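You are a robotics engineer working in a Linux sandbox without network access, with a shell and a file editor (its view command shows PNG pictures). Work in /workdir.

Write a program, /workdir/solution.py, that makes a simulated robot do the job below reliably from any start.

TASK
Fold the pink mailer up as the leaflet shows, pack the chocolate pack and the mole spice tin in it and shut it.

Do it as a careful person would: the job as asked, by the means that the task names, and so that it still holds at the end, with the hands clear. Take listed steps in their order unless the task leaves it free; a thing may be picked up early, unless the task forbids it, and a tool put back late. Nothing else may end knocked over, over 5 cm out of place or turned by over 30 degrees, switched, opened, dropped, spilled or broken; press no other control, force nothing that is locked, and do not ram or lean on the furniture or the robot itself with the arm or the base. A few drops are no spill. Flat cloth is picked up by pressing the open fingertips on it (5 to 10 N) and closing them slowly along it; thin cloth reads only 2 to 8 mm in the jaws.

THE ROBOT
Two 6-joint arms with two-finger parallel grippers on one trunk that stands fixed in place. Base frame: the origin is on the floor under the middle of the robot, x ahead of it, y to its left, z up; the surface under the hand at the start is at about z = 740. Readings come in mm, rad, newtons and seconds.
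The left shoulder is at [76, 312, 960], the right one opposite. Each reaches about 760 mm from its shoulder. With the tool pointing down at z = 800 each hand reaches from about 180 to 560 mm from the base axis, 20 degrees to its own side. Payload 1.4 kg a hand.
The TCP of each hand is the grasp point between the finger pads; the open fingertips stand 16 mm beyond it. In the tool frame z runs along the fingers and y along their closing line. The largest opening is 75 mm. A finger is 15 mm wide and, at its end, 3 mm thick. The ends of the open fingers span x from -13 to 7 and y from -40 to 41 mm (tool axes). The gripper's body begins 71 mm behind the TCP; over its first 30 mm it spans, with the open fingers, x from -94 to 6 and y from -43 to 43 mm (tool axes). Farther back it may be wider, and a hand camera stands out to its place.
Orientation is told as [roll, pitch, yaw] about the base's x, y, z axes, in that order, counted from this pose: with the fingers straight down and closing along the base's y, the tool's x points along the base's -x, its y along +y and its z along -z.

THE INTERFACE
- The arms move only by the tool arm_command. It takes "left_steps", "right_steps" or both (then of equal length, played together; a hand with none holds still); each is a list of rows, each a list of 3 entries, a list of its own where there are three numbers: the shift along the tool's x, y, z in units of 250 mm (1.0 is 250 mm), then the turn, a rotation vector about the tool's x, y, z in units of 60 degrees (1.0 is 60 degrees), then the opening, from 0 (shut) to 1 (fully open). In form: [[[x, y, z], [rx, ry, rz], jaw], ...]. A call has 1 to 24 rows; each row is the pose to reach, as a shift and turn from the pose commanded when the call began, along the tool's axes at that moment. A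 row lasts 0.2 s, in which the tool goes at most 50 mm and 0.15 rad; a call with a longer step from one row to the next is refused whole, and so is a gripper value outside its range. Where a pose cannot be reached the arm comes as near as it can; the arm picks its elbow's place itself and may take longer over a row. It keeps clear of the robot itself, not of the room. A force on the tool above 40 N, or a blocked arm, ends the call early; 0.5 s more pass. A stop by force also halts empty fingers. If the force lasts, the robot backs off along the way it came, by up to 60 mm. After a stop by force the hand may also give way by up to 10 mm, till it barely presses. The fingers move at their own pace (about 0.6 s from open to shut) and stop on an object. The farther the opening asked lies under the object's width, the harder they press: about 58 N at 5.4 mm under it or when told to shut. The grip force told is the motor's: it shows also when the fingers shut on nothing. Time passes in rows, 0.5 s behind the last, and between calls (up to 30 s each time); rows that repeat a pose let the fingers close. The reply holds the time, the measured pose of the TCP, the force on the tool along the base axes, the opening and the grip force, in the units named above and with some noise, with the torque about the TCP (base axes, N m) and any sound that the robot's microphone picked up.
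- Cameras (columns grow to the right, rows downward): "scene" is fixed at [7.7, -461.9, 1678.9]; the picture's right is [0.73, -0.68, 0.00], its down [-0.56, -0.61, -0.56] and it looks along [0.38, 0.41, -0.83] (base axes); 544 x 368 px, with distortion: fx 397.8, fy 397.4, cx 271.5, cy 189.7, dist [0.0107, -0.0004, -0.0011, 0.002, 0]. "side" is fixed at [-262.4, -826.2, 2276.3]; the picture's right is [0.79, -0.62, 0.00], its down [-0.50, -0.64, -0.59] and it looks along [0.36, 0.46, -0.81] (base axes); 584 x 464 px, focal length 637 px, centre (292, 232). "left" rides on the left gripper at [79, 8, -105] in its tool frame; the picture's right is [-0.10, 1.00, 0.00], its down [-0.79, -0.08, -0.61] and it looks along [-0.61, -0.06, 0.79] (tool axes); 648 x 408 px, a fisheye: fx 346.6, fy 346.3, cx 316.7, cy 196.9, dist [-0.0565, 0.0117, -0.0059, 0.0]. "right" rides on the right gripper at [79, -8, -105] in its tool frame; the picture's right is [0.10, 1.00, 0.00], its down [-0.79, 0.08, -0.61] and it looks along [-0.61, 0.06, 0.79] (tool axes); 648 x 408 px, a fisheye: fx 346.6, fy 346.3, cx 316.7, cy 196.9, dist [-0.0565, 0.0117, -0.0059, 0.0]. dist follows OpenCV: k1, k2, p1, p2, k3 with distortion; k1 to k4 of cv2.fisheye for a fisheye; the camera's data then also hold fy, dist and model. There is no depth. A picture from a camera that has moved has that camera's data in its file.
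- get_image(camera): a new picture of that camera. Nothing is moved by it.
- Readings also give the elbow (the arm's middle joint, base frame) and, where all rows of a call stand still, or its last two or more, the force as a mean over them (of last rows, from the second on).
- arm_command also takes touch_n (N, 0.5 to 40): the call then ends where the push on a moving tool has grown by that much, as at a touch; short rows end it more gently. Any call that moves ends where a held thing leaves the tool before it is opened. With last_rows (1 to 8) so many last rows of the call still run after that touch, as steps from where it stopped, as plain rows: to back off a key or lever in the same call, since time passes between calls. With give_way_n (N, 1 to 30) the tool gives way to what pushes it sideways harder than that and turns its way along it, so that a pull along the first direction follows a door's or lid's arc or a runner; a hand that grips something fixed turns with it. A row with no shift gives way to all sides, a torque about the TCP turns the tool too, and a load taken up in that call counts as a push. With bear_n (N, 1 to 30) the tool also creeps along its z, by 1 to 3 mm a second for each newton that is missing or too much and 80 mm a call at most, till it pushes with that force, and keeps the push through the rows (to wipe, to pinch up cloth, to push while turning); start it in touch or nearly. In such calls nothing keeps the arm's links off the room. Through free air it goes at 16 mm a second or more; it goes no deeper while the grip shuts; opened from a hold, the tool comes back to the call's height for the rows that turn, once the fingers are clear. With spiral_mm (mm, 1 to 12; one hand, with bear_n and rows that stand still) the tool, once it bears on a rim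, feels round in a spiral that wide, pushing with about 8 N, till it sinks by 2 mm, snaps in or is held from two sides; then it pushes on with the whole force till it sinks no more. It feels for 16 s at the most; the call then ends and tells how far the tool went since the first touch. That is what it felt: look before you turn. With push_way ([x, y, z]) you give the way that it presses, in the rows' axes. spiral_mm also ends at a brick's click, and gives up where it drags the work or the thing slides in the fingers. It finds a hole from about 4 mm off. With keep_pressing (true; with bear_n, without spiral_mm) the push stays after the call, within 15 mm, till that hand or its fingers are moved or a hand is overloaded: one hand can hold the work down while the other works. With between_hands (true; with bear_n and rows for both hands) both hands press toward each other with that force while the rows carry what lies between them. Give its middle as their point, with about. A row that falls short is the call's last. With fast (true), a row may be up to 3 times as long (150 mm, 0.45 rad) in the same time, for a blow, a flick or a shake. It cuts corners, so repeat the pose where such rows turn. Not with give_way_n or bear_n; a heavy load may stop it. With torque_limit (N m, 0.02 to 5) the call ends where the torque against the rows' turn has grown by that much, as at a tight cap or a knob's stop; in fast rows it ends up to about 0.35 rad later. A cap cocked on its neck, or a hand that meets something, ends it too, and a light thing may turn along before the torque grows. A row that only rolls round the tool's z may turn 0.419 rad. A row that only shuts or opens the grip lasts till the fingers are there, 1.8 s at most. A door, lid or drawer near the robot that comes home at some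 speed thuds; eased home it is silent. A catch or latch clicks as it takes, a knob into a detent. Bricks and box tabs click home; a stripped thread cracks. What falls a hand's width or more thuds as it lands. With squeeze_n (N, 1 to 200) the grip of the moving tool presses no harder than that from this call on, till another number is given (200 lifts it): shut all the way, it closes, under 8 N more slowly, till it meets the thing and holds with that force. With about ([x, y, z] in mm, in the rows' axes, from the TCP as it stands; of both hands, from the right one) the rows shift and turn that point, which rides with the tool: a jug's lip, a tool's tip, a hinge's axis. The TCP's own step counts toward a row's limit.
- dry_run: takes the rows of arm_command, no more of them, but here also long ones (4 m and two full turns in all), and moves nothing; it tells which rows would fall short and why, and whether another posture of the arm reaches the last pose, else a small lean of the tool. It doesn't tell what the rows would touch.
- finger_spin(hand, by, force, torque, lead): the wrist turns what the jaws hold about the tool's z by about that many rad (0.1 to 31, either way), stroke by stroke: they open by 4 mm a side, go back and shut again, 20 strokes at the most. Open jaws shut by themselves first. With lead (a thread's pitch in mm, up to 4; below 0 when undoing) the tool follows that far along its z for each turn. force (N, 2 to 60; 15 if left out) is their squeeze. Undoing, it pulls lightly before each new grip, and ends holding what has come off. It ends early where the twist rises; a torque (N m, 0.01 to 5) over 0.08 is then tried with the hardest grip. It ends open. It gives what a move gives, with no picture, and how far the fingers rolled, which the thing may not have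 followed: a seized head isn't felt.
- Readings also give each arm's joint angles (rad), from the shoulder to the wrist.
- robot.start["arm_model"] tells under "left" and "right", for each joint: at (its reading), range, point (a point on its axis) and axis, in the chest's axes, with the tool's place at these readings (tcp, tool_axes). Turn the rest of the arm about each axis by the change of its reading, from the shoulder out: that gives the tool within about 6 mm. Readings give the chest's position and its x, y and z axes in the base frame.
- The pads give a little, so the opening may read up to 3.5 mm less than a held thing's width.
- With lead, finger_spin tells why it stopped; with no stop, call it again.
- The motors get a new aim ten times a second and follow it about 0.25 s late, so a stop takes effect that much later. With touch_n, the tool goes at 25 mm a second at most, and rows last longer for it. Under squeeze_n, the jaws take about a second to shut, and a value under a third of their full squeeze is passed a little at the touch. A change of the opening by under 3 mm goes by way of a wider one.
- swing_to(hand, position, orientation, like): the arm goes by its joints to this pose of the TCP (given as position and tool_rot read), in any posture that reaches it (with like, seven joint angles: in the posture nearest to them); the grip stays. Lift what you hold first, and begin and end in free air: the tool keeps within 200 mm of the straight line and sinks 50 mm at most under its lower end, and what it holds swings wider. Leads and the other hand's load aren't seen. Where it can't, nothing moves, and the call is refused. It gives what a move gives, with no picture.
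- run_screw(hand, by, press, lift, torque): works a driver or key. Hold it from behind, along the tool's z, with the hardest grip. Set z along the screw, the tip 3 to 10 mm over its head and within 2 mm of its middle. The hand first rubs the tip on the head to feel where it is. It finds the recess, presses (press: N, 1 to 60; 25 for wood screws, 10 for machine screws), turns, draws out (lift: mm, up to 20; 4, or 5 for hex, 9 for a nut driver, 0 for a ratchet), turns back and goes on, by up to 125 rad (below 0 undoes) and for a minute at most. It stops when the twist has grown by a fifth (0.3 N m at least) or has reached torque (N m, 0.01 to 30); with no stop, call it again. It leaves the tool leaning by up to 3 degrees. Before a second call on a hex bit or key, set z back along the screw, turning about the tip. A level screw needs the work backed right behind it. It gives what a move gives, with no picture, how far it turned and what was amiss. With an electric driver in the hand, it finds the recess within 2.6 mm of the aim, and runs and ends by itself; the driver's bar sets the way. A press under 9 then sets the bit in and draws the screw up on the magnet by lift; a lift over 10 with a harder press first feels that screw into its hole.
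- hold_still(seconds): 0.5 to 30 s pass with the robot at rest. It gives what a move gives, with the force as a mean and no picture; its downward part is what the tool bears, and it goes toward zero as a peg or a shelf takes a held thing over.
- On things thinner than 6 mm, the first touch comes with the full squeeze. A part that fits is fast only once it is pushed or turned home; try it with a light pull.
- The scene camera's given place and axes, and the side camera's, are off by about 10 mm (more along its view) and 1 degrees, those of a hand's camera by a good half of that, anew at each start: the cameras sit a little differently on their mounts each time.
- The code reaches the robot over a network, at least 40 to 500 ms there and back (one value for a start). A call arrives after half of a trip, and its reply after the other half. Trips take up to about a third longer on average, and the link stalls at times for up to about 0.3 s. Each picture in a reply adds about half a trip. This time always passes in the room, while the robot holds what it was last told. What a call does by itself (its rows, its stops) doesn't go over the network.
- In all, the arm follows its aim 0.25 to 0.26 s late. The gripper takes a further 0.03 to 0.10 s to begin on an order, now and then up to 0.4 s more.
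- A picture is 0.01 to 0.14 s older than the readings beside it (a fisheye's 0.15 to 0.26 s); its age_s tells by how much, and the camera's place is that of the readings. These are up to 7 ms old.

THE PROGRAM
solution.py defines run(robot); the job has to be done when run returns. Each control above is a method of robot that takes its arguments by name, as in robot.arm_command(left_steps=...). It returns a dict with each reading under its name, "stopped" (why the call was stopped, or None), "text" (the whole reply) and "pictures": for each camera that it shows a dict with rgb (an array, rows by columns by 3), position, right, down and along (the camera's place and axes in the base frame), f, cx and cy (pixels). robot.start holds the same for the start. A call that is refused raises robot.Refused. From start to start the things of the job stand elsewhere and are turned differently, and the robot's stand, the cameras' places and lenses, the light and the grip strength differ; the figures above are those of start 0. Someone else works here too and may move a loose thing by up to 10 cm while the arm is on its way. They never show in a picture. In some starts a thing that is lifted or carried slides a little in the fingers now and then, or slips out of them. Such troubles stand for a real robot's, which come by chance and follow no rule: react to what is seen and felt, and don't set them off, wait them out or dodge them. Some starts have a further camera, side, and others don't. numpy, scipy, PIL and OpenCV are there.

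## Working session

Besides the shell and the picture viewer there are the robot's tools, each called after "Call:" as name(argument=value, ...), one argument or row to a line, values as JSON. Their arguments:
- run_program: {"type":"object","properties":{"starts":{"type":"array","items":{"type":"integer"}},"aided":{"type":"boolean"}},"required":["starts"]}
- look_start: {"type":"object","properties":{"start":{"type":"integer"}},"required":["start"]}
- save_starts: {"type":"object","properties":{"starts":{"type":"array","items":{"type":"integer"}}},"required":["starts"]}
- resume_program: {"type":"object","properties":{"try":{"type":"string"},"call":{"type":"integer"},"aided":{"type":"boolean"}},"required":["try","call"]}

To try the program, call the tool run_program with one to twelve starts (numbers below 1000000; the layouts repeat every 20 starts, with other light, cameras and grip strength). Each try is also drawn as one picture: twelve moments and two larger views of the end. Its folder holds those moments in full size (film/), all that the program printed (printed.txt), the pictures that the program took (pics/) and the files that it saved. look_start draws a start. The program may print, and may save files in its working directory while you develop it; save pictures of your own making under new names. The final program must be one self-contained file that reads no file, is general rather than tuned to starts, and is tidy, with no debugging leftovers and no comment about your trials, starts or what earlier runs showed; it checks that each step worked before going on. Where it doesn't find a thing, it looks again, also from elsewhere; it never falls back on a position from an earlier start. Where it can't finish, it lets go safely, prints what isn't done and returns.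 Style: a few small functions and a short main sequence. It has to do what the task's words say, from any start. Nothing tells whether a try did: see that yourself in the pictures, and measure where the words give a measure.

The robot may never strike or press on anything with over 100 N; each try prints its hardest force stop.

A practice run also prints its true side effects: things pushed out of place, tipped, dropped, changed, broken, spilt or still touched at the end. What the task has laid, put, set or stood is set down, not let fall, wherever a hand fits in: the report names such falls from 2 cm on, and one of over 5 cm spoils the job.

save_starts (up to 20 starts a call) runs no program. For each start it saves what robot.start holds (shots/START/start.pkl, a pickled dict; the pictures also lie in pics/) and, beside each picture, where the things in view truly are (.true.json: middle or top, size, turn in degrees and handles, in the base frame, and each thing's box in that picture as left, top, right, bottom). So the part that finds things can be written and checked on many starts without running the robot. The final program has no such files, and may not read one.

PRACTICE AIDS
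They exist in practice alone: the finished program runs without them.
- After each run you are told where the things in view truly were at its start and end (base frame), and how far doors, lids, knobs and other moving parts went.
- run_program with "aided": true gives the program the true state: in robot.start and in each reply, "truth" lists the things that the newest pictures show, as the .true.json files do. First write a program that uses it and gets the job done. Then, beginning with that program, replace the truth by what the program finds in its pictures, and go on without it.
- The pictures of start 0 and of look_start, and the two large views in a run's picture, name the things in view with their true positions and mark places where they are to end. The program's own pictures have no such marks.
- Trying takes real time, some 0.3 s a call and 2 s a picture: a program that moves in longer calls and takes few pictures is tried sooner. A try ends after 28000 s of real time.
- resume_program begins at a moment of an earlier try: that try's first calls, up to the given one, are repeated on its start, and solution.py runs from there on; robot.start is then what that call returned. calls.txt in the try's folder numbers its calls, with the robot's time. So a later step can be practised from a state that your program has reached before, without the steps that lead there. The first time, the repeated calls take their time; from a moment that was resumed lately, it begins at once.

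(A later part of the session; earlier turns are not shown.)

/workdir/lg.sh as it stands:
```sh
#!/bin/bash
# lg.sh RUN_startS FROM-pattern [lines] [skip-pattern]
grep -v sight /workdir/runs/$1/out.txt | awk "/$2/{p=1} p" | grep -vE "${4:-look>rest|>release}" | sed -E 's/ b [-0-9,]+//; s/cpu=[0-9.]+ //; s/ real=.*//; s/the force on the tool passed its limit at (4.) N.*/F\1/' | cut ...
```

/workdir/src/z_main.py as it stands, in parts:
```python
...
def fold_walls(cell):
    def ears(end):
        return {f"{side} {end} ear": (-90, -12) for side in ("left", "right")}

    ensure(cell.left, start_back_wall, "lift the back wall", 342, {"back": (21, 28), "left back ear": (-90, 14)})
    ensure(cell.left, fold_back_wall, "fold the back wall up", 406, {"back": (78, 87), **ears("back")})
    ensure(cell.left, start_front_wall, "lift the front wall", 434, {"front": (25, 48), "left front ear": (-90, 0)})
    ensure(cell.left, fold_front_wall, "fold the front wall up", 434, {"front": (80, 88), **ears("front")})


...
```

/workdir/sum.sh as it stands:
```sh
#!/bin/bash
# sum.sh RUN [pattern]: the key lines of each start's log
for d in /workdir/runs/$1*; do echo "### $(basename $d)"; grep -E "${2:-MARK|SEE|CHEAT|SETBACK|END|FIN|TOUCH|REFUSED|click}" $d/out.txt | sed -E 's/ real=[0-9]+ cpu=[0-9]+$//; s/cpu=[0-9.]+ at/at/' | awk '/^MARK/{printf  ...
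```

```bash
cd /workdir
./sum.sh 075_start5 'MARK|SETBACK|END|FIN|click|INTRAY|EXTRA' 150 | tr '\n' '|' | sed 's/call=//g' | fold -w 220; echo; for s in 3 4 6 8 10; do ./sum.sh 075_start$s 'MARK|SETBACK|END|FIN t|INTRAY|EXTRA' 2000 | tr '\n' '|' | sed -E 's/ call=([0-9]+) t=[0-9]+/:\1 /g; s/fold the //g' | fold -w 220; echo; done
```

```text
### 075_start5|  FIND chocolate pack 662,310,141 true 662,312,750,140,0|  FIND spice tin 552,-163,145 true 556,-161,750,67,0|park 32 t=54  FIND spice tin 553,-161,152 true 556,-161,750,67,0|  FIND spice tin 548,-255,125 
true 549,-254,750,52,0|drag 48 t=79drag 56 t=98lift the back wall 97 t=163drag 119 t=204fold the back wall up 126 t=219drag 147 t=262lift the f|drag 405 t=720seat_side 412 t=731drag 420 t=742pack 427 t=754  FIND chocolat
e pack 665,311,141 true 664,311,750,140,0|  FIND chocolate pack 663,311,141 true 664,311,750,140,0|  INTRAY chocolate pack True|pack 445 t=786  FIND spice tin 550,-256,134 true 548,-255,750,52,0|  FIND spice tin 579,-192
,152 true 577,-193,750,52,0|  FIND spice tin 577,-195,129 true 577,-193,750,52,0|  INTRAY spice tin True|fold the left wing 465 t=819fold the right wing 483 t=854drag 501 t=889fold the flap 508 t=900shut the lid 524 t=93
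4  EXTRA [|SETBACK stopped in row 4 (left hand): the force on the tool passed its limit at 49 N (the readings are from after the stop); the commanded pose is now|drag 543 t=970drag 550 t=982  EXTRA ['stopped in row 12 (l
eft hand): the force on the tool passed its limit at 42 N (the readings are from a|SETBACK stopped in row 12 (left hand): the force on the tool passed its limit at 42 N (the readings are from after the stop); the command
ed pose is no|drag 558 t=995drag 565 t=1010drag 572 t=1021drag 579 t=1032drag 586 t=1043drag 593 t=1055drag 600 t=1066drag 6|FIN t=1090 real=1550 cpu=49 clock=04:31:39|
### 075_start3|park:34 drag:50 drag:57 lift the back wall:98 drag:120 back wall up:127 drag:148 lift the front wall:155 front wall up:179 drag:199 left ears in:206 right ears in:236 start_side:266 roll_side:279   EXTRA [
'stopped in row 2 (left hand): the held thing left the tool; the commanded pose is now the measured one']|  EXTRA ['stopped in row 2 (left hand): the held thing left the tool; the commanded pose is now the measured one']
|  EXTRA ['heard: click']|drag:322 seat_side:329 start_side:337 roll_side:349   EXTRA ['heard: click']|seat_side:373 drag:381 pack:388   INTRAY chocolate pack True|pack:405   INTRAY spice tin True|left wing:423 drag:441 
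left wing:448 drag:467 right wing:474 flap:492 shut the lid:508 end:527 FIN t=946 real=1293 cpu=40 clock=04:27:19|
### 075_start4|park:34 park:50 drag:67 lift the back wall:108 drag:129 back wall up:136 drag:157 lift the front wall:164 front wall up:187 drag:207 left ears in:214 right ears in:244 start_side:274 drag:286 roll_side:293
   EXTRA ['heard: click']|seat_side:332 start_side:340 drag:352 roll_side:359 roll_side:383   EXTRA ['heard: click']|seat_side:405 drag:413 pack:420   INTRAY chocolate pack True|pack:437   INTRAY spice tin True|left wing
:454 right wing:472 flap:490 shut the lid:505 end:523 FIN t=945 real=1263 cpu=40 clock=04:27:20|
### 075_start6|park:32 park:48 drag:65 lift the back wall:106 drag:128 back wall up:135 drag:156 lift the front wall:163 front wall up:187 drag:207 left ears in:214 right ears in:244 start_side:274 drag:286 roll_side:293
 seat_side:332   EXTRA ['heard: click']|start_side:340 drag:353 roll_side:360 roll_side:384   EXTRA ['stopped in row 17 (left hand): the force on the tool passed its limit at 40 N (the readings are from after the stop); 
the commanded pose is now the measured one']|SETBACK stopped in row 17 (left hand): the force on the tool passed its limit at 40 N (the readings are from after the stop); the commanded pose is now the measured one ['<lam
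bda>', 'roll_side', 'hold', 'go', 'play']|drag:392 roll_side:399   EXTRA ['heard: click']|seat_side:421 drag:430 pack:437   INTRAY chocolate pack True|pack:454   INTRAY spice tin True|left wing:472 drag:490 left wing:497
 right wing:516 drag:534 flap:541 shut the lid:556 end:575 FIN t=1099 real=1489 cpu=44 clock=04:30:34|
### 075_start8|park:32 park:48 drag:64 drag:71 drag:78 lift the back wall:119 drag:140 drag:147 back wall up:154 drag:175 lift the front wall:182 front wall up:205 drag:225 left ears in:232 right ears in:262 start_side:2
92 drag:304 roll_side:311   EXTRA ['heard: click']|seat_side:350 start_side:358   EXTRA ['stopped in row 16 (left hand): the force on the tool passed its limit at 40 N (the readings are from after the stop); the commande
d pose is now the measured one']|SETBACK stopped in row 16 (left hand): the force on the tool passed its limit at 40 N (the readings are from after the stop); the commanded pose is now the measured one ['<lambda>', 'star
t_side', 'hold', 'go', 'play']|drag:366 start_side:373 roll_side:385 seat_side:409   EXTRA ['heard: click']|drag:417 pack:424   INTRAY chocolate pack True|pack:441   INTRAY spice tin True|left wing:458 right wing:476 fla
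p:494 shut the lid:509 end:527 FIN t=979 real=1320 cpu=42 clock=04:27:48|
### 075_start10|park:32 drag:48 lift the back wall:89 drag:110 back wall up:117 drag:138 lift the front wall:145 front wall up:168 drag:188 left ears in:195 right ears in:225 start_side:255 roll_side:267   EXTRA ['heard:
 click']|drag:306 seat_side:313 start_side:322 roll_side:334 drag:358 seat_side:365 roll_side:373   EXTRA ['heard: click']|drag:395 seat_side:402 drag:410 pack:417   INTRAY chocolate pack True|pack:434   INTRAY spice tin
 True|left wing:451 right wing:469 drag:487 flap:494 shut the lid:510 end:529 FIN t=973 real=1315 cpu=43 clock=04:28:07|
```

```bash
cd /workdir; ./lg.sh 075_start5 'MARK fold the flap' 42; ./lg.sh 075_start6 'MARK roll_side call=360' 36; ./lg.sh 075_start8 'MARK start_side call=358' 6
```

```text
MARK fold the flap call=508 t=900
509 fold_flap>hold_rim: r -21.3,83.3,80.1 e 1,1,0 r1 F -2,1,1 j0 box=0,0,0
510 hold_rim>settle: r -21.1,83.3,74.2 e 1,1,-1 r0 F 0,1,1 j0 
511 hold_rim>settle: r -21.5,84.6,72.9 e 1,1,1 r0 F 0,0,1 j0 
512 fold_flap>hold_rim: r -22.9,85.8,62.2 e 3,0,4 r1 F -5,4,23 j0 RFE=91 RBE=91
513 fold_flap>hold_rim: r -22.9,85.7,62.3 e 3,0,4 r1 F -5,4,23 j0 
515 attempt>fold_flap: l 56.1,12.3,190.0 e 0,3,-1 r1 F -4,2,-0 j2 BW=85 lid=6 TF=0 LLW=83 RWT=93 RIW=87 box=1,1,0 tin=386,7,769
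516 attempt>fold_flap: l 51.9,15.0,188.1 e 1,0,-2 r0 F 2,-3,4 j2 lid=4 TF=27 RIW=86 choc=417,-8,753
517 attempt>fold_flap: l 46.0,15.5,179.3 e 0,-1,-1 r0 F 0,-1,2 j2 lid=2 TF=57
518 attempt>fold_flap: l 42.0,13.9,167.6 e 0,1,1 r0 F -2,4,4 j2 TF=83
 dwell lid=1 choc=417,-7,753
520 attempt>fold_flap: l 34.6,73.9,246.1 e 0,0,1 r0 F 0,0,-2 j0 TF=43
  SEE q=0.70 at 408.3,-0.5,-3.6 err 1.4,-0.5,0.5 FW=84 BW=86 TF=44 LFE=91 LBE=89 LLW=83 LOW=49 LWT=58(+2) LIW=62 RFE=90 RBE=89 RLW=89 ROW=91 RWT=91(-2) RIW=87
MARK shut the lid call=524 t=934
525 shut_lid>hold_rim: r -23.0,83.8,79.2 e 3,1,1 r0 F -4,1,1 j0 box=-1,0,-0
526 hold_rim>settle: r -21.6,83.8,73.0 e 2,1,0 r0 F 0,1,2 j0 
527 shut_lid>hold_rim: r -24.0,84.5,62.3 e 4,0,4 r1 F -5,4,24 j0 RFE=91 RBE=90 RWT=94
528 shut_lid>hold_rim: r -24.0,84.5,62.3 e 4,0,4 r1 F -5,4,23 j0 
529 attempt>shut_lid: l 61.0,3.1,168.8 e 2,0,1 r0 F 7,-1,-1 j75 RBE=91 box=-1,1,-0 tin=386,8,769
530 attempt>shut_lid: l 27.7,4.5,166.7 e 1,2,0 r0 F 9,-1,0 j75 BW=90 lid=8 LIW=63 RIW=85
531 attempt>shut_lid: l 1.7,21.4,138.2 e -16,3,-5 r5 F 2,-1,6 j55 BW=91 lid=14 TF=103 LLW=84 LIW=73 box=-1,1,1 choc=417,-6,753
532 attempt>shut_lid: l 5.2,33.9,121.5 e -29,3,-17 r6 F 5,-3,11 j46 g7 FW=86 lid=18 TF=147 LBE=91 LLW=83 LIW=100 box=-7,5,4 choc=412,-3,753 tin=380,10,769
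533 attempt>shut_lid: l -6.8,26.8,114.2 e -26,14,-31 r8 F 0,1,34 j53 g16 FW=87 lid=21 TF=146 LLW=78 LIW=109 box=-13,3,-0 choc=407,-4,753 tin=376,11,769
534 attempt>shut_lid: l -12.3,15.3,107.6 e -33,22,-27 r17 F 8,5,25 j59 g13 TF=136 LLW=75 LIW=101 box=-12,4,-0
535 attempt>shut_lid: l -19.6,17.1,90.4 e -33,15,-14 r12 F 5,0,23 j66 g7 FW=88 TF=82 LLW=72 LIW=97 box=-13,3,-0 choc=407,-3,753
  EXTRA ['stopped in row 4 (left hand): F49
536 attempt>shut_lid: l -5.3,7.9,107.6 e -48,17,-36 r25 F -3,5,16 j66 lid=16 TF=89 LLW=70 LIW=79 RFE=89 RBE=90 RLW=89 box=-13,1,-0 choc=407,-6,753 tin=376,9,769
SETBACK stopped in row 4 (left hand): F49
537 attempt>back_off: l -26.5,66.1,128.5 e 13,-7,14 r6 F 0,-1,-2 j75 lid=9 TF=83 LWT=42 LIW=76 RIW=86 box=-25,5,7 choc=397,-1,753 tin=363,10,768
538 attempt>back_off: r -70.8,136.3,142.9 e 0,-4,3 r2 F 0,-1,-2 j0 LBE=90 LOW=53 box=-26,3,7 choc=397,-2,753 tin=363,9,768
  SEE q=0.72 at 378.0,7.8,14.9 err 2.2,0.4,-0.0 FW=86 BW=91 lid=10 TF=83 LFE=91 LBE=89 LLW=69 LOW=53 LWT=58(+14) LIW=61(-13) RFE=89 RBE=89 RLW=88 ROW=88 RWT=90(-4) RIW=87
  CHEAT
MARK drag call=543 t=970
544 attempt>drag: l 37.0,-49.8,51.8 e -30,41,-48 r14 F -2,8,23 j0 | r -24.0,89.1,60.7 e 4,-5,6 r2 F -3,0,1 j0 FW=89 BW=90 lid=8 TF=100 LFE=145 LBE=142 LLW=108 LOW=64 LWT=
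545 attempt>drag: l 55.8,-67.1,57.4 e -30,43,-51 r15 F -6,8,22 j0 | r -19.1,104.4,56.4 e -1,-14,8 r4 F -2,0,1 j0 b 0,0,-2 FW=90 lid=6 TF=83 LFE=146 LOW=65 box=67,-123,7 c
546 attempt>drag: l 39.0,-51.3,56.7 e -33,47,-51 r16 F 5,-4,12 j0 | r -21.2,86.9,56.5 e 1,-14,8 r4 F -1,0,-0 j0 b -1,-17,-2 LFE=145 LBE=141 LLW=107 LWT=27 LIW=91 box=57,-
547 attempt>drag: l 24.8,-30.6,86.3 e 2,-2,4 r1 F 1,0,-2 j0 | r -21.3,83.4,88.1 e -1,-1,2 r0 F -1,0,-3 j0 lid=5 TF=78 LFE=92 LBE=90 LLW=104 LOW=56 LWT=42 LIW=76 box=60,-8
  SEE q=0.67 at 461.8,-87.0,21.2 err 1.4,-1.8,0.3 FW=89 BW=89 lid=7 TF=77 LFE=91 LBE=90 LLW=69(-19) LOW=53(-3) LWT=43 LIW=76 RFE=89 RBE=90 RLW=87(-2) ROW=90 RWT=94 RIW=86
  CHEAT
MARK drag call=550 t=982
  EXTRA ['stopped in row 12 (left hand): F42
551 attempt>drag: l 50.7,-14.7,60.7 e -44,6,-57 r12 F 2,-1,-4 j0 | r -5.4,128.1,62.4 e -15,-44,4 r11 F -2,1,-0 j0 LFE=119 LBE=120 LLW=126 LOW=58 LWT=34 LIW=84 RFE=90 RLW=
MARK roll_side call=360 t=689
361 roll_side>hold: l 2.9,-8.3,-0.8 e 4,-1,4 r1 F -7,7,27 j0 box=1,1,-0
362 roll_side>hold: l 2.8,-8.7,-0.6 e 4,0,5 r1 F -6,9,27 j0 
363 attempt>roll_side: r -17.5,199.1,6.7 e 2,-1,2 r0 F 3,2,-3 j0 box=1,0,-0
364 roll_side>reach: r -18.7,185.0,30.8 e 1,0,-0 r1 F 2,1,-3 j0 ROW=14 RWT=26 RIW=3 box=2,0,-0
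365 roll_side>reach: r -22.1,170.9,53.5 e 1,1,-1 r1 F 4,2,-3 j0 ROW=25 RWT=30 RIW=4
366 roll_side>reach: r -25.2,155.8,75.5 e 1,3,-2 r1 F 2,2,-2 j0 ROW=36 RWT=34 RIW=6
367 roll_side>reach: r -25.4,136.0,85.5 e 1,0,-0 r0 F 2,1,-1 j0 ROW=46 RWT=39 RIW=7
368 roll_side>reach: r -24.6,112.0,94.9 e 1,1,1 r0 F -1,1,-3 j0 RFE=91 ROW=63 RWT=37 box=2,-1,-0
369 roll_side>reach: r -24.9,92.8,96.9 e 1,-1,-2 r0 F -3,2,3 j50 ROW=74 RIW=6
370 roll_side>reach: r -22.1,73.0,86.7 e -2,0,1 r1 F -1,1,3 j55 ROW=90
371 roll_side>reach: r -20.5,64.1,76.0 e -3,-4,4 r2 F 0,3,2 j43 RFE=93 RBE=93 ROW=91 RWT=60 RIW=9
372 roll_side>reach: r -23.6,55.8,62.2 e 0,-2,3 r1 F 2,0,2 j48 ROW=90 RWT=87 RIW=10
373 roll_side>reach: r -21.3,57.0,51.5 e -1,-1,0 r0 F 3,0,1 j42 RFE=92 RWT=96 RIW=20
374 roll_side>reach: r -18.2,59.6,43.4 e -2,0,-3 r1 F 1,0,3 j37 BW=86 RBE=92 RWT=97 RIW=35
375 roll_side>reach: r -15.6,66.1,31.4 e -2,-2,-1 r1 F -2,1,4 j26 RFE=91 RBE=89 RIW=56
376 roll_side>reach: r -16.1,68.1,27.1 e -1,-3,-0 r0 F -1,2,4 j24 ROW=89 RIW=61
377 roll_side>lock_side: r -15.2,80.0,25.8 e 0,0,-2 r0 F -2,0,4 j24 RFE=90 RBE=90 ROW=90 RIW=63 box=3,-1,-0
378 roll_side>lock_side: r -14.9,83.5,28.8 e 0,2,3 r1 F 4,-2,-7 j18 g8 RFE=89 RBE=89 ROW=89 RWT=86 RIW=80
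379 roll_side>lock_side: r -14.6,83.8,12.5 e 0,2,2 r1 F 0,1,13 j18 g9 RWT=77 RIW=94 box=3,-2,-0
380 roll_side>lock_side: r -35.9,85.3,86.2 e 0,1,2 r0 F -2,1,-1 j30 ROW=51 RWT=56 RIW=57
  SEE q=0.71 at 417.3,-1.9,0.8 err -1.1,-0.8,-0.2 FW=86 BW=85 lid=2(+2) LFE=90 LBE=89 LLW=11 LOW=90 LWT=89(-5) LIW=90(+5) RFE=92(+3) RBE=91(+2) ROW=52 RWT=60(+4) RIW=53(-
MARK roll_side call=384 t=729
  EXTRA ['stopped in row 17 (left hand): F40
385 roll_side>hold: l 6.8,-15.1,4.8 e 0,6,-1 r2 F -1,1,2 j0 ROW=50 box=6,-1,-1
SETBACK stopped in row 17 (left hand): F40
386 attempt>back_off: r -71.8,155.8,165.9 e 1,-1,0 r0 F 0,0,-1 j0 
387 attempt>back_off: l -51.1,37.7,123.7 e 2,-1,6 r2 F 0,-1,-2 j0 box=5,0,-1
  SEE q=0.72 at 422.2,-1.7,0.4 err -0.2,0.2,0.3 FW=85 BW=85 LFE=91 LBE=89 LLW=11 LOW=90 LWT=89(-5) LIW=90(+4) RFE=91(+2) RBE=89 ROW=50 RWT=62(+6) RIW=51(-5)
MARK drag call=392 t=744
393 attempt>drag: l -20.7,85.2,66.0 e 1,-1,1 r0 F -1,1,7 j0 | r 5.6,-8.4,2.1 e 1,-1,1 r0 F -1,0,8 j0 BW=85 LFE=90 LBE=90 box=1,-1,1
394 attempt>drag: l -26.2,84.3,66.2 e -3,2,-0 r1 F 4,0,5 j0 | r -1.4,-12.3,2.2 e -2,1,1 r1 F 4,1,4 j0 b 0,0,-0 LIW=86 ROW=47 box=-1,0,2
395 attempt>drag: l -30.4,86.4,66.1 e -3,3,-0 r1 F 4,-2,5 j0 | r -4.6,-12.3,2.0 e -1,3,1 r1 F 4,0,3 j0 b -2,2,-0 LFE=89 LBE=89 box=-4,0,2
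396 attempt>drag: l -20.0,84.4,88.9 e -1,0,1 r0 F 2,-1,-2 j0 | r 3.8,-11.5,89.1 e 2,1,1 r0 F 1,1,-2 j0 box=5,-1,2
  SEE q=0.75 at 418.1,-1.5,2.5 err 0.8,-0.5,0.4 FW=85 BW=84 LFE=91(+2) LBE=89 LLW=11 LOW=91 LWT=89(-5) LIW=90(+4) RFE=90(+2) RBE=88 ROW=47 RWT=62(+6) RIW=52(-5)
MARK roll_side call=399 t=756
MARK start_side call=358 t=655
  EXTRA ['stopped in row 16 (left hand): F40
359 start_side>hold: l 6.7,-12.8,3.6 e 0,4,-0 r2 F -3,1,3 j0 box=4,0,-1
SETBACK stopped in row 16 (left hand): F40
360 attempt>back_off: r -68.6,156.6,164.1 e 0,-1,2 r0 F 1,-2,-1 j0 
361 attempt>back_off: l -51.6,39.4,126.6 e 2,-1,3 r2 F 0,0,-4 j0 
```

```bash
cd /workdir; ./lg.sh 075_start4 'MARK roll_side call=359' 22; ./lg.sh 075_start10 'MARK roll_side call=334' 40
```

```text
MARK roll_side call=359 t=643
360 roll_side>hold: l 1.2,-8.0,-2.4 e 6,-1,6 r1 F -8,10,27 j0 box=-1,1,-0
361 roll_side>hold: l 1.6,-8.3,-1.6 e 5,-1,6 r1 F -5,7,26 j0 box=0,1,-0
362 attempt>roll_side: r -15.2,197.5,7.4 e 0,1,2 r0 F 3,2,-4 j0 
363 roll_side>reach: r -18.3,184.0,31.3 e 0,1,-1 r0 F 2,2,-2 j0 ROW=14 RWT=26 RIW=3 box=0,0,-0
364 roll_side>reach: r -21.0,171.8,53.0 e 0,0,-1 r0 F 2,1,-1 j0 ROW=24 RWT=30 RIW=4
365 roll_side>reach: r -24.5,155.4,75.2 e 0,4,-1 r1 F 3,2,-2 j0 ROW=36 RWT=35 RIW=6
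366 roll_side>reach: r -25.0,136.3,85.0 e 1,0,0 r0 F -2,2,-2 j0 ROW=46 RWT=38 RIW=7
367 roll_side>reach: r -25.0,113.0,95.6 e 1,0,0 r0 F 1,2,-2 j0 ROW=63 RWT=35 RIW=6
368 roll_side>reach: r -26.0,91.9,95.5 e 2,0,-0 r1 F -5,2,4 j49 ROW=72 RWT=42 RIW=8
369 roll_side>reach: r -22.7,73.7,88.1 e -1,-1,-1 r0 F 0,1,4 j54 ROW=86 RWT=41
370 roll_side>reach: r -21.8,63.4,76.4 e -2,-3,4 r2 F -2,4,3 j44 RFE=92 ROW=90 RWT=60 RIW=10
371 roll_side>reach: r -22.4,57.1,61.5 e -1,-3,3 r1 F -2,2,3 j47 RFE=93 RWT=89 RIW=9
372 roll_side>reach: r -21.6,57.5,51.5 e -1,-2,0 r0 F 1,0,1 j42 RFE=90 RWT=95 RIW=23
373 roll_side>reach: r -19.2,59.3,42.9 e -1,0,-2 r0 F -1,1,3 j37 RBE=91 RIW=38 box=1,0,-0
374 roll_side>reach: r -16.0,63.3,31.0 e -2,0,-1 r1 F -3,2,2 j31 RFE=89 RBE=89 ROW=89 RIW=55
375 roll_side>reach: r -16.2,64.5,28.3 e -1,0,-1 r1 F 1,-1,3 j29 RIW=59
376 roll_side>lock_side: r -14.6,79.5,26.5 e 0,0,-2 r0 F 3,-1,5 j22 g5 RBE=91 ROW=90 RWT=94 RIW=67
377 roll_side>lock_side: r -13.9,83.7,29.8 e -1,2,2 r1 F 0,0,-7 j17 g6 RBE=89 ROW=89 RWT=80 RIW=88 box=1,-1,-0
378 roll_side>lock_side: r -14.1,84.5,13.8 e -1,1,0 r0 F -1,2,16 j15 g10 ROW=90 RWT=72 RIW=101
379 roll_side>lock_side: r -35.6,85.9,86.6 e 0,0,1 r0 F 0,0,-2 j30 ROW=51 RWT=55 RIW=57
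  SEE q=0.65 at 417.0,-0.9,0.5 err 1.3,-0.6,-0.2 FW=85 BW=84 LFE=89 LBE=89 LLW=11 LOW=90 LWT=88(-5) LIW=90(+4) RFE=89 RBE=93(+5) ROW=51 RWT=51(-4) RIW=47(-10)
MARK roll_side call=334 t=620
335 roll_side>hold: l 4.9,-7.8,-0.7 e 2,-1,4 r1 F -10,11,32 j0 box=3,-1,0
336 roll_side>hold: l 5.7,-8.4,-0.2 e 1,-1,5 r1 F -4,5,21 j0 
337 attempt>roll_side: r -15.0,199.1,6.7 e 0,-1,2 r1 F 2,2,-2 j0 box=3,-2,0
338 roll_side>reach: r -18.2,185.1,29.8 e 0,0,1 r0 F 3,2,-3 j0 ROW=14 RWT=26 RIW=2
339 roll_side>reach: r -21.0,170.6,53.7 e 0,1,-1 r1 F 3,2,-4 j0 ROW=26 RWT=30 RIW=4
340 roll_side>reach: r -24.9,157.0,75.2 e 1,2,-1 r1 F 2,2,-3 j0 ROW=35 RWT=36 RIW=6
341 roll_side>reach: r -25.0,135.9,85.9 e 1,0,-1 r0 F 3,3,-1 j0 ROW=46 RWT=40 RIW=8
342 roll_side>reach: r -25.2,112.1,95.7 e 1,1,0 r0 F 2,1,-2 j0 ROW=63 RWT=38 RIW=7
343 roll_side>reach: r -24.9,91.9,95.6 e 1,0,-0 r0 F -3,1,3 j49 ROW=75 RWT=40
344 roll_side>reach: r -21.7,73.7,87.6 e -2,-1,-0 r1 F 3,-1,1 j54 RFE=90 ROW=90 RWT=38 RIW=6
345 roll_side>reach: r -21.4,64.4,77.2 e -3,-4,3 r1 F 1,2,4 j43 RFE=95 ROW=91 RWT=62 RIW=9
346 roll_side>reach: r -23.7,57.8,60.1 e 0,-4,5 r1 F 0,1,3 j45 RFE=92 ROW=90 RWT=93 RIW=10
347 roll_side>reach: r -21.2,57.7,50.4 e -1,-2,2 r0 F -1,0,2 j42 RFE=90 RBE=95 RWT=94 RIW=27 box=4,-2,0
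348 roll_side>reach: r -17.3,60.7,41.9 e -3,-1,-1 r1 F -2,2,5 j37 g4 RBE=94 RIW=41
349 roll_side>reach: r -15.3,65.6,31.9 e -3,-2,-2 r1 F -2,3,6 j28 RFE=89 RBE=90 ROW=89 RWT=96 RIW=56
350 roll_side>reach: r -15.8,64.3,28.8 e -1,1,-2 r1 F 0,0,3 j29 RBE=89 RIW=58
351 roll_side>lock_side: r -13.6,80.5,25.8 e -1,0,-2 r0 F 0,1,3 j22 g15 BW=86 RFE=90 RBE=92 ROW=90 RWT=93 RIW=68
352 roll_side>lock_side: r -13.1,84.2,29.9 e -2,2,2 r1 F 4,-1,-9 j17 g10 RFE=89 RBE=89 ROW=89 RWT=78 RIW=90
353 roll_side>lock_side: r -13.4,86.2,10.9 e -2,0,3 r0 F 1,0,13 j14 g9 RFE=90 RBE=90 ROW=90 RWT=69 RIW=106
354 roll_side>lock_side: r -36.4,85.4,87.2 e 0,1,1 r0 F -1,2,-2 j30 RFE=89 RBE=89 RWT=70 RIW=107
  SEE q=0.71 at 423.3,-6.7,0.3 err 0.4,-1.3,-0.3 FW=86 BW=85 LFE=90 LBE=89 LLW=12 LOW=88 LWT=89(-5) LIW=90(+4) RFE=91 RBE=92(+3) ROW=89 RWT=54(-16) RIW=65(-41)
  CHEAT
MARK drag call=358 t=660
359 attempt>drag: l -20.8,84.7,65.8 e 1,0,1 r0 F -3,2,9 j0 | r -19.7,83.2,66.3 e 0,1,0 r0 F 0,0,9 j0 LFE=90 LBE=90 RFE=90 RBE=90 RIW=107 box=0,-1,0
360 attempt>drag: l -29.6,90.1,64.1 e 0,0,2 r1 F 5,-1,3 j0 | r -41.9,74.4,62.0 e 10,4,4 r3 F 3,-1,0 j0 b 0,0,-0 LFE=89 LBE=89 RFE=88 RBE=88 ROW=83 RWT=60 RIW=67 box=-5,-2
361 attempt>drag: l -42.5,97.8,56.5 e 12,-7,10 r3 F 0,-1,2 j0 | r -36.7,78.1,61.4 e 17,6,5 r4 F -4,0,3 j0 b 12,5,-0 RWT=59 box=-5,-2,0
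362 attempt>drag: l -32.7,92.1,87.0 e 0,0,3 r0 F 0,-1,-3 j0 | r -24.9,82.9,89.4 e 0,1,1 r1 F 1,0,-2 j0 RBE=87 ROW=51 RWT=56 RIW=60 box=6,-8,1
  SEE q=0.69 at 419.9,-8.9,0.5 err 2.1,-0.6,-0.1 FW=86 BW=85 LFE=90 LBE=89 LLW=12 LOW=90 LWT=93 LIW=85 RFE=89 RBE=89(+2) ROW=97(+46) RWT=70(+15) RIW=106(+46)
  CHEAT
MARK seat_side call=365 t=671
366 seat_side>hold_rim: r -20.7,84.1,80.7 e 1,0,-0 r0 F -1,1,2 j0 box=0,0,0
367 hold_rim>settle: r -20.4,84.3,74.4 e 0,0,-1 r0 F -1,1,3 j0 
368 seat_side>hold_rim: r -23.0,82.9,64.5 e 3,2,2 r1 F -4,3,20 j0 RFE=90 RBE=92 ROW=53 RWT=54 RIW=64
369 seat_side>hold_rim: r -22.8,82.7,64.4 e 3,2,1 r1 F -3,3,22 j0 RFE=91 RBE=93 RIW=65 box=0,0,1
  SEE q=0.75 at 418.9,-9.7,0.6 err 0.0,-1.3,-1.1 FW=86 BW=85 LFE=90 LBE=89 LLW=12 LOW=89 LWT=93 LIW=85 RFE=88(-2) RBE=90(-5) ROW=52 RWT=56(+2) RIW=57(-4)
MARK roll_side call=373 t=683
374 roll_side>hold: l 4.8,-8.4,-0.3 e 2,-1,4 r1 F -7,7,27 j0 RIW=60 box=3,0,0
375 roll_side>hold: l 4.9,-8.3,-0.2 e 2,-1,4 r1 F -6,6,24 j0 
376 attempt>roll_side: r -15.7,132.9,6.7 e 1,2,-2 r1 F 2,0,-0 j75 RFE=93 ROW=54 RWT=57 RIW=61
```

```bash
cd /workdir; grep -E "LOW=|MARK" runs/075_start5/out.txt | awk '/MARK seat_side/{p=1} p' | grep -v SEE | cut -c1-200 | head -30;  ./lg.sh 075_start5 'MARK pack call=445' 64
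```

```text
MARK seat_side call=323 t=580 real=735 cpu=26
MARK drag call=331 t=592 real=750 cpu=27
MARK seat_side call=338 t=606 real=769 cpu=28
MARK start_side call=347 t=618 real=786 cpu=29
MARK roll_side call=359 t=645 real=825 cpu=30
MARK roll_side call=383 t=683 real=889 cpu=32
403 look>rest: l -70.8,139.7,130.5 e 1,0,-0 r1 F -3,1,0 j0 | r -68.8,140.9,128.8 e -1,-1,1 r1 F -4,0,0 j0 LOW=52 LWT=55
MARK drag call=405 t=720 real=953 cpu=34
MARK seat_side call=412 t=731 real=970 cpu=34
MARK drag call=420 t=742 real=989 cpu=36
421 attempt>drag: l 4.1,-9.4,2.8 e 3,0,1 r1 F -5,5,12 j0 | r -21.1,84.8,65.2 e 1,0,1 r0 F -1,3,7 j0 LOW=45 RFE=90 RBE=90 RIW=85 box=0,0,0
MARK pack call=427 t=754 real=1006 cpu=37
MARK pack call=445 t=786 real=1048 cpu=38
MARK fold the left wing call=465 t=819 real=1092 cpu=39
471 fold_wing>fold: l 22.4,106.0,118.3 e 1,2,-0 r1 F 5,3,-2 j0 BW=88 LLW=46 LOW=46 LWT=56 LIW=63 box=-1,1,1 choc=413,-6,753 tin=404,-2,773
472 fold_wing>fold: l 12.9,90.9,118.3 e 0,2,-2 r1 F 5,1,-1 j0 BW=89 LLW=73 LOW=47 LWT=57
473 fold_wing>fold: l 10.9,75.3,118.1 e -1,0,-2 r0 F 5,2,-3 j0 LLW=98 LOW=49
474 fold_wing>fold: l 17.1,59.9,118.1 e -3,-2,-1 r1 F 2,2,-4 j0 LFE=93 LLW=123 LOW=50 box=1,0,0 choc=414,-8,753 tin=406,-3,773
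MARK fold the right wing call=483 t=854 real=1153 cpu=40
MARK drag call=501 t=889 real=1214 cpu=41
MARK fold the flap call=508 t=900 real=1233 cpu=41
MARK shut the lid call=524 t=934 real=1288 cpu=42
538 attempt>back_off: r -70.8,136.3,142.9 e 0,-4,3 r2 F 0,-1,-2 j0 LBE=90 LOW=53 box=-26,3,7 choc=397,-2,753 tin=363,9,768
MARK drag call=543 t=970 real=1346 cpu=44
544 attempt>drag: l 37.0,-49.8,51.8 e -30,41,-48 r14 F -2,8,23 j0 | r -24.0,89.1,60.7 e 4,-5,6 r2 F -3,0,1 j0 FW=89 BW=90 lid=8 TF=100 LFE=145 LBE=142 LLW=108 LOW=64 LWT=26 LIW=92 RWT=93 box=53,-106,5
545 attempt>drag: l 55.8,-67.1,57.4 e -30,43,-51 r15 F -6,8,22 j0 b 0,0,3 | r -19.1,104.4,56.4 e -1,-14,8 r4 F -2,0,1 j0 b 0,0,-2 FW=90 lid=6 TF=83 LFE=146 LOW=65 box=67,-123,7 choc=491,-96,753 tin=45
547 attempt>drag: l 24.8,-30.6,86.3 e 2,-2,4 r1 F 1,0,-2 j0 | r -21.3,83.4,88.1 e -1,-1,2 r0 F -1,0,-3 j0 lid=5 TF=78 LFE=92 LBE=90 LLW=104 LOW=56 LWT=42 LIW=76 box=60,-85,21 choc=479,-88,753 tin=438,
MARK drag call=550 t=982 real=1369 cpu=44
551 attempt>drag: l 50.7,-14.7,60.7 e -44,6,-57 r12 F 2,-1,-4 j0 | r -5.4,128.1,62.4 e -15,-44,4 r11 F -2,1,-0 j0 LFE=119 LBE=120 LLW=126 LOW=58 LWT=34 LIW=84 RFE=90 RLW=98 RWT=95 RIW=85 box=38,-60,-1
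552 attempt>back_off: r -59.7,153.9,148.8 e 3,6,3 r4 F 1,0,-1 j0 lid=11 TF=108 LFE=96 LBE=96 LLW=114 LOW=52 LWT=42 LIW=78 RLW=89 box=36,-55,-10 choc=534,-128,753 tin=492,-118,765
MARK pack call=445 t=786
446 pack>seek: r 38.6,268.7,189.8 e 0,1,0 r0 F -6,0,-1 j75 box=-2,1,0
  FIND spice tin 550,-256,134 true 548,-255,750,52,0
448 pack>pick: r 131.4,256.4,54.6 e 2,1,1 r0 F 4,0,-0 j75 tin=577,-198,750
  FIND spice tin 579,-192,152 true 577,-193,750,52,0
450 pack>pick: r 164.2,193.5,58.4 e -1,2,-2 r1 F -2,0,1 j75 
  FIND spice tin 577,-195,129 true 577,-193,750,52,0
452 pick>settle: r 173.5,193.1,29.9 e 2,1,0 r0 F -6,0,1 j75 
453 pack>pick: r 174.7,193.8,6.4 e 1,1,-0 r0 F -1,0,2 j75 
454 pack>pick: r 174.7,193.0,6.4 e 1,1,-0 r0 F -3,0,1 j54 g21 tin=576,-197,750
455 attempt>pack: r -8.2,214.7,32.3 e 3,0,3 r1 F 3,0,-2 j54 g21 tin=393,-216,776
456 attempt>pack: r 2.5,-2.0,94.4 e 2,2,1 r0 F -3,4,-0 j54 g21 tin=407,1,839
457 put>settle: r 2.5,-2.1,94.5 e 2,2,0 r0 F -3,3,1 j54 g21 
458 put>settle: r 2.5,0.5,93.6 e 1,2,1 r0 F 2,-2,-0 j54 g21 tin=406,0,838
459 pack>put: r 1.9,2.0,38.9 e 2,0,0 r0 F 0,0,2 j54 g21 tin=405,-2,784
460 pack>put: r 2.0,1.7,28.2 e 2,0,-0 r0 F 0,0,2 j54 g22 tin=406,-2,773
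461 pack>put: r 3.5,1.2,28.0 e 0,1,0 r0 F -2,2,1 j63 
462 pack>put: r 2.5,1.6,91.7 e 2,0,3 r0 F 2,-2,-2 j63 
  SEE q=0.72 at 400.6,-0.4,-0.1 err 0.7,-1.2,-0.1 FW=85 BW=85 LFE=91 LBE=90 LLW=11 LOW=45 LWT=51 LIW=62 RFE=90 RBE=89 ROW=90 RWT=89(-5) RIW=90(+4)
  INTRAY spice tin True
MARK fold the left wing call=465 t=819
467 attempt>fold_wing: r 46.9,-10.4,156.5 e 0,0,3 r1 F 6,-2,0 j2 BW=89 lid=6 TF=1 RWT=93 box=5,1,0 choc=420,-6,753 tin=411,-2,773
468 attempt>fold_wing: l 74.6,112.9,124.8 e 1,0,-0 r0 F 5,1,-1 j0 BW=90
469 fold_wing>fold: l 53.9,117.8,121.8 e 4,1,0 r1 F 5,1,-1 j0 
470 fold_wing>fold: l 40.1,116.0,119.4 e -1,1,1 r1 F 7,2,-2 j0 BW=89 LLW=18 box=1,2,1 choc=415,-6,753 tin=406,-2,773
471 fold_wing>fold: l 22.4,106.0,118.3 e 1,2,-0 r1 F 5,3,-2 j0 BW=88 LLW=46 LOW=46 LWT=56 LIW=63 box=-1,1,1 choc=413,-6,753 tin=404,-2,773
472 fold_wing>fold: l 12.9,90.9,118.3 e 0,2,-2 r1 F 5,1,-1 j0 BW=89 LLW=73 LOW=47 LWT=57
473 fold_wing>fold: l 10.9,75.3,118.1 e -1,0,-2 r0 F 5,2,-3 j0 LLW=98 LOW=49
474 fold_wing>fold: l 17.1,59.9,118.1 e -3,-2,-1 r1 F 2,2,-4 j0 LFE=93 LLW=123 LOW=50 box=1,0,0 choc=414,-8,753 tin=406,-3,773
475 fold_wing>fold: l 31.8,48.4,118.2 e -7,-4,0 r2 F 1,0,-3 j0 BW=90 lid=7 LFE=95 LLW=148 LWT=56 box=8,-3,0/t1 choc=422,-10,754 tin=413,-6,774
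476 fold_wing>fold: l 30.5,47.5,118.8 e -6,-3,-1 r2 F -2,1,-0 j0 
 dwell 
478 fold_wing>fold: l 14.5,96.0,115.9 e 0,0,1 r0 F -5,-1,1 j0 lid=6 LFE=91 LLW=87 box=8,-2,0/t1 choc=422,-9,754 tin=413,-5,774
479 attempt>fold_wing: l 13.3,165.1,134.5 e 1,1,2 r0 F -5,-3,1 j0 
480 attempt>fold_wing: r 30.1,199.3,168.3 e 0,1,2 r0 F 5,-1,2 j50 lid=1 LLW=86 LIW=62 box=8,-1,0 choc=422,-9,753 tin=413,-5,773
  SEE q=0.70 at 410.7,-3.1,-0.0 err 1.8,-2.1,0.0 FW=85 BW=89 lid=3(+2) LFE=90 LBE=90 LLW=80(-6) LOW=49 LWT=55 LIW=65(+3) RFE=90 RBE=89 ROW=91 RWT=88(-5) RIW=89(+3)
  CHEAT
MARK fold the right wing call=483 t=854
485 attempt>fold_wing: l 47.2,-9.5,157.3 e 0,0,2 r0 F 5,-3,1 j2 BW=91 lid=5 RBE=90 RIW=87 box=7,0,0 choc=427,-8,753 tin=417,-4,773
486 attempt>fold_wing: r 75.2,112.4,123.5 e 0,0,1 r0 F 4,1,-0 j0 
487 fold_wing>fold: r 55.3,117.2,119.9 e 3,2,2 r1 F 6,1,-2 j0 RLW=3
488 fold_wing>fold: r 39.6,115.6,119.4 e 0,2,1 r1 F 9,2,-3 j0 lid=4 RLW=15 box=1,0,0 choc=421,-9,753 tin=411,-4,773
489 fold_wing>fold: r 22.4,107.2,119.0 e 1,1,-1 r0 F 6,2,-2 j0 RLW=43 choc=420,-8,753
490 fold_wing>fold: r 11.7,90.7,118.1 e 2,2,-1 r1 F -1,1,-1 j0 RLW=73
491 fold_wing>fold: r 10.5,74.0,117.9 e 0,1,-1 r0 F 3,3,-3 j0 RLW=99 box=1,1,0 choc=421,-8,753 tin=411,-3,773
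492 fold_wing>fold: r 18.8,59.8,117.6 e -4,-2,-1 r1 F 1,2,-1 j0 RLW=121 box=7,4,0/t1 choc=427,-4,754 tin=417,0,774
493 fold_wing>fold: r 31.2,50.0,119.0 e -6,-5,-1 r1 F 1,1,-3 j0 lid=5 LIW=63 RLW=150 box=11,4,1/t1 choc=430,-4,754 tin=421,0,774
494 fold_wing>fold: r 30.4,47.0,119.1 e -6,-2,-1 r2 F 1,1,-1 j0 RLW=152 box=11,5,1/t1 choc=431,-4,754
 dwell choc=431,-4,755
496 fold_wing>fold: r 14.2,94.7,116.0 e 0,1,1 r0 F -2,0,1 j0 RLW=89 box=11,3,1/t1 choc=430,-5,754 tin=420,-2,774
497 attempt>fold_wing: r 13.4,165.7,135.6 e 1,0,1 r0 F -4,-2,2 j0 box=11,2,1/t1 choc=430,-6,754
498 attempt>fold_wing: l 27.9,201.2,169.6 e 2,-1,0 r1 F 6,-1,1 j50 lid=1 LIW=62 box=10,2,0 choc=429,-6,753 tin=419,-2,773
  SEE q=0.71 at 421.0,0.6,0.3 err 2.1,-0.6,0.3 FW=85 BW=92 TF=3(+2) LFE=91 LBE=90 LLW=85 LOW=49 LWT=58(+2) LIW=63 RFE=90 RBE=89 RLW=90 ROW=90 RWT=93 RIW=86
MARK drag call=501 t=889
502 attempt>drag: l 30.2,-31.9,32.6 e -23,23,-29 r9 F -1,1,17 j0 | r -21.2,84.5,65.6 e 1,0,1 r0 F -4,2,8 j0 BW=84 lid=-8 LLW=84 RFE=90 RBE=91 RWT=92 RIW=88 box=0,-2,-2 ch
503 attempt>drag: l 5.3,-35.3,31.9 e -19,26,-27 r9 F 4,0,12 j0 | r -35.9,83.2,65.7 e -6,2,1 r2 F 5,-1,4 j0 b 0,0,-0 lid=-1 RFE=89 RBE=89 RLW=88 box=-5,-3,-4 choc=425,-10,
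504 attempt>drag: l -16.3,-19.2,31.7 e -18,30,-26 r9 F 3,-2,12 j0 | r -45.4,83.0,65.6 e -3,4,1 r2 F 5,-2,3 j0 b -7,2,-0 FW=85 box=-14,-2,-4 choc=417,-8,753 tin=386,-1,784
505 attempt>drag: l 2.6,-19.8,89.1 e 2,1,1 r0 F 0,1,-3 j0 | r -24.1,82.6,87.9 e 0,0,2 r0 F 0,0,-1 j0 box=6,-1,-4 choc=416,-8,753 tin=385,6,769
  SEE q=0.48 at 407.7,-3.5,-3.9 err 1.8,-2.4,0.1 FW=84 BW=90(+5) LFE=91 LBE=90 LLW=85(+2) LOW=48(-2) LWT=57(+2) LIW=62 RFE=89 RBE=89 RLW=91(+3) ROW=91(+2) RWT=92 RIW=86(-
  CHEAT
MARK fold the flap call=508 t=900
509 fold_flap>hold_rim: r -21.3,83.3,80.1 e 1,1,0 r1 F -2,1,1 j0 box=0,0,0
510 hold_rim>settle: r -21.1,83.3,74.2 e 1,1,-1 r0 F 0,1,1 j0 
511 hold_rim>settle: r -21.5,84.6,72.9 e 1,1,1 r0 F 0,0,1 j0 
```

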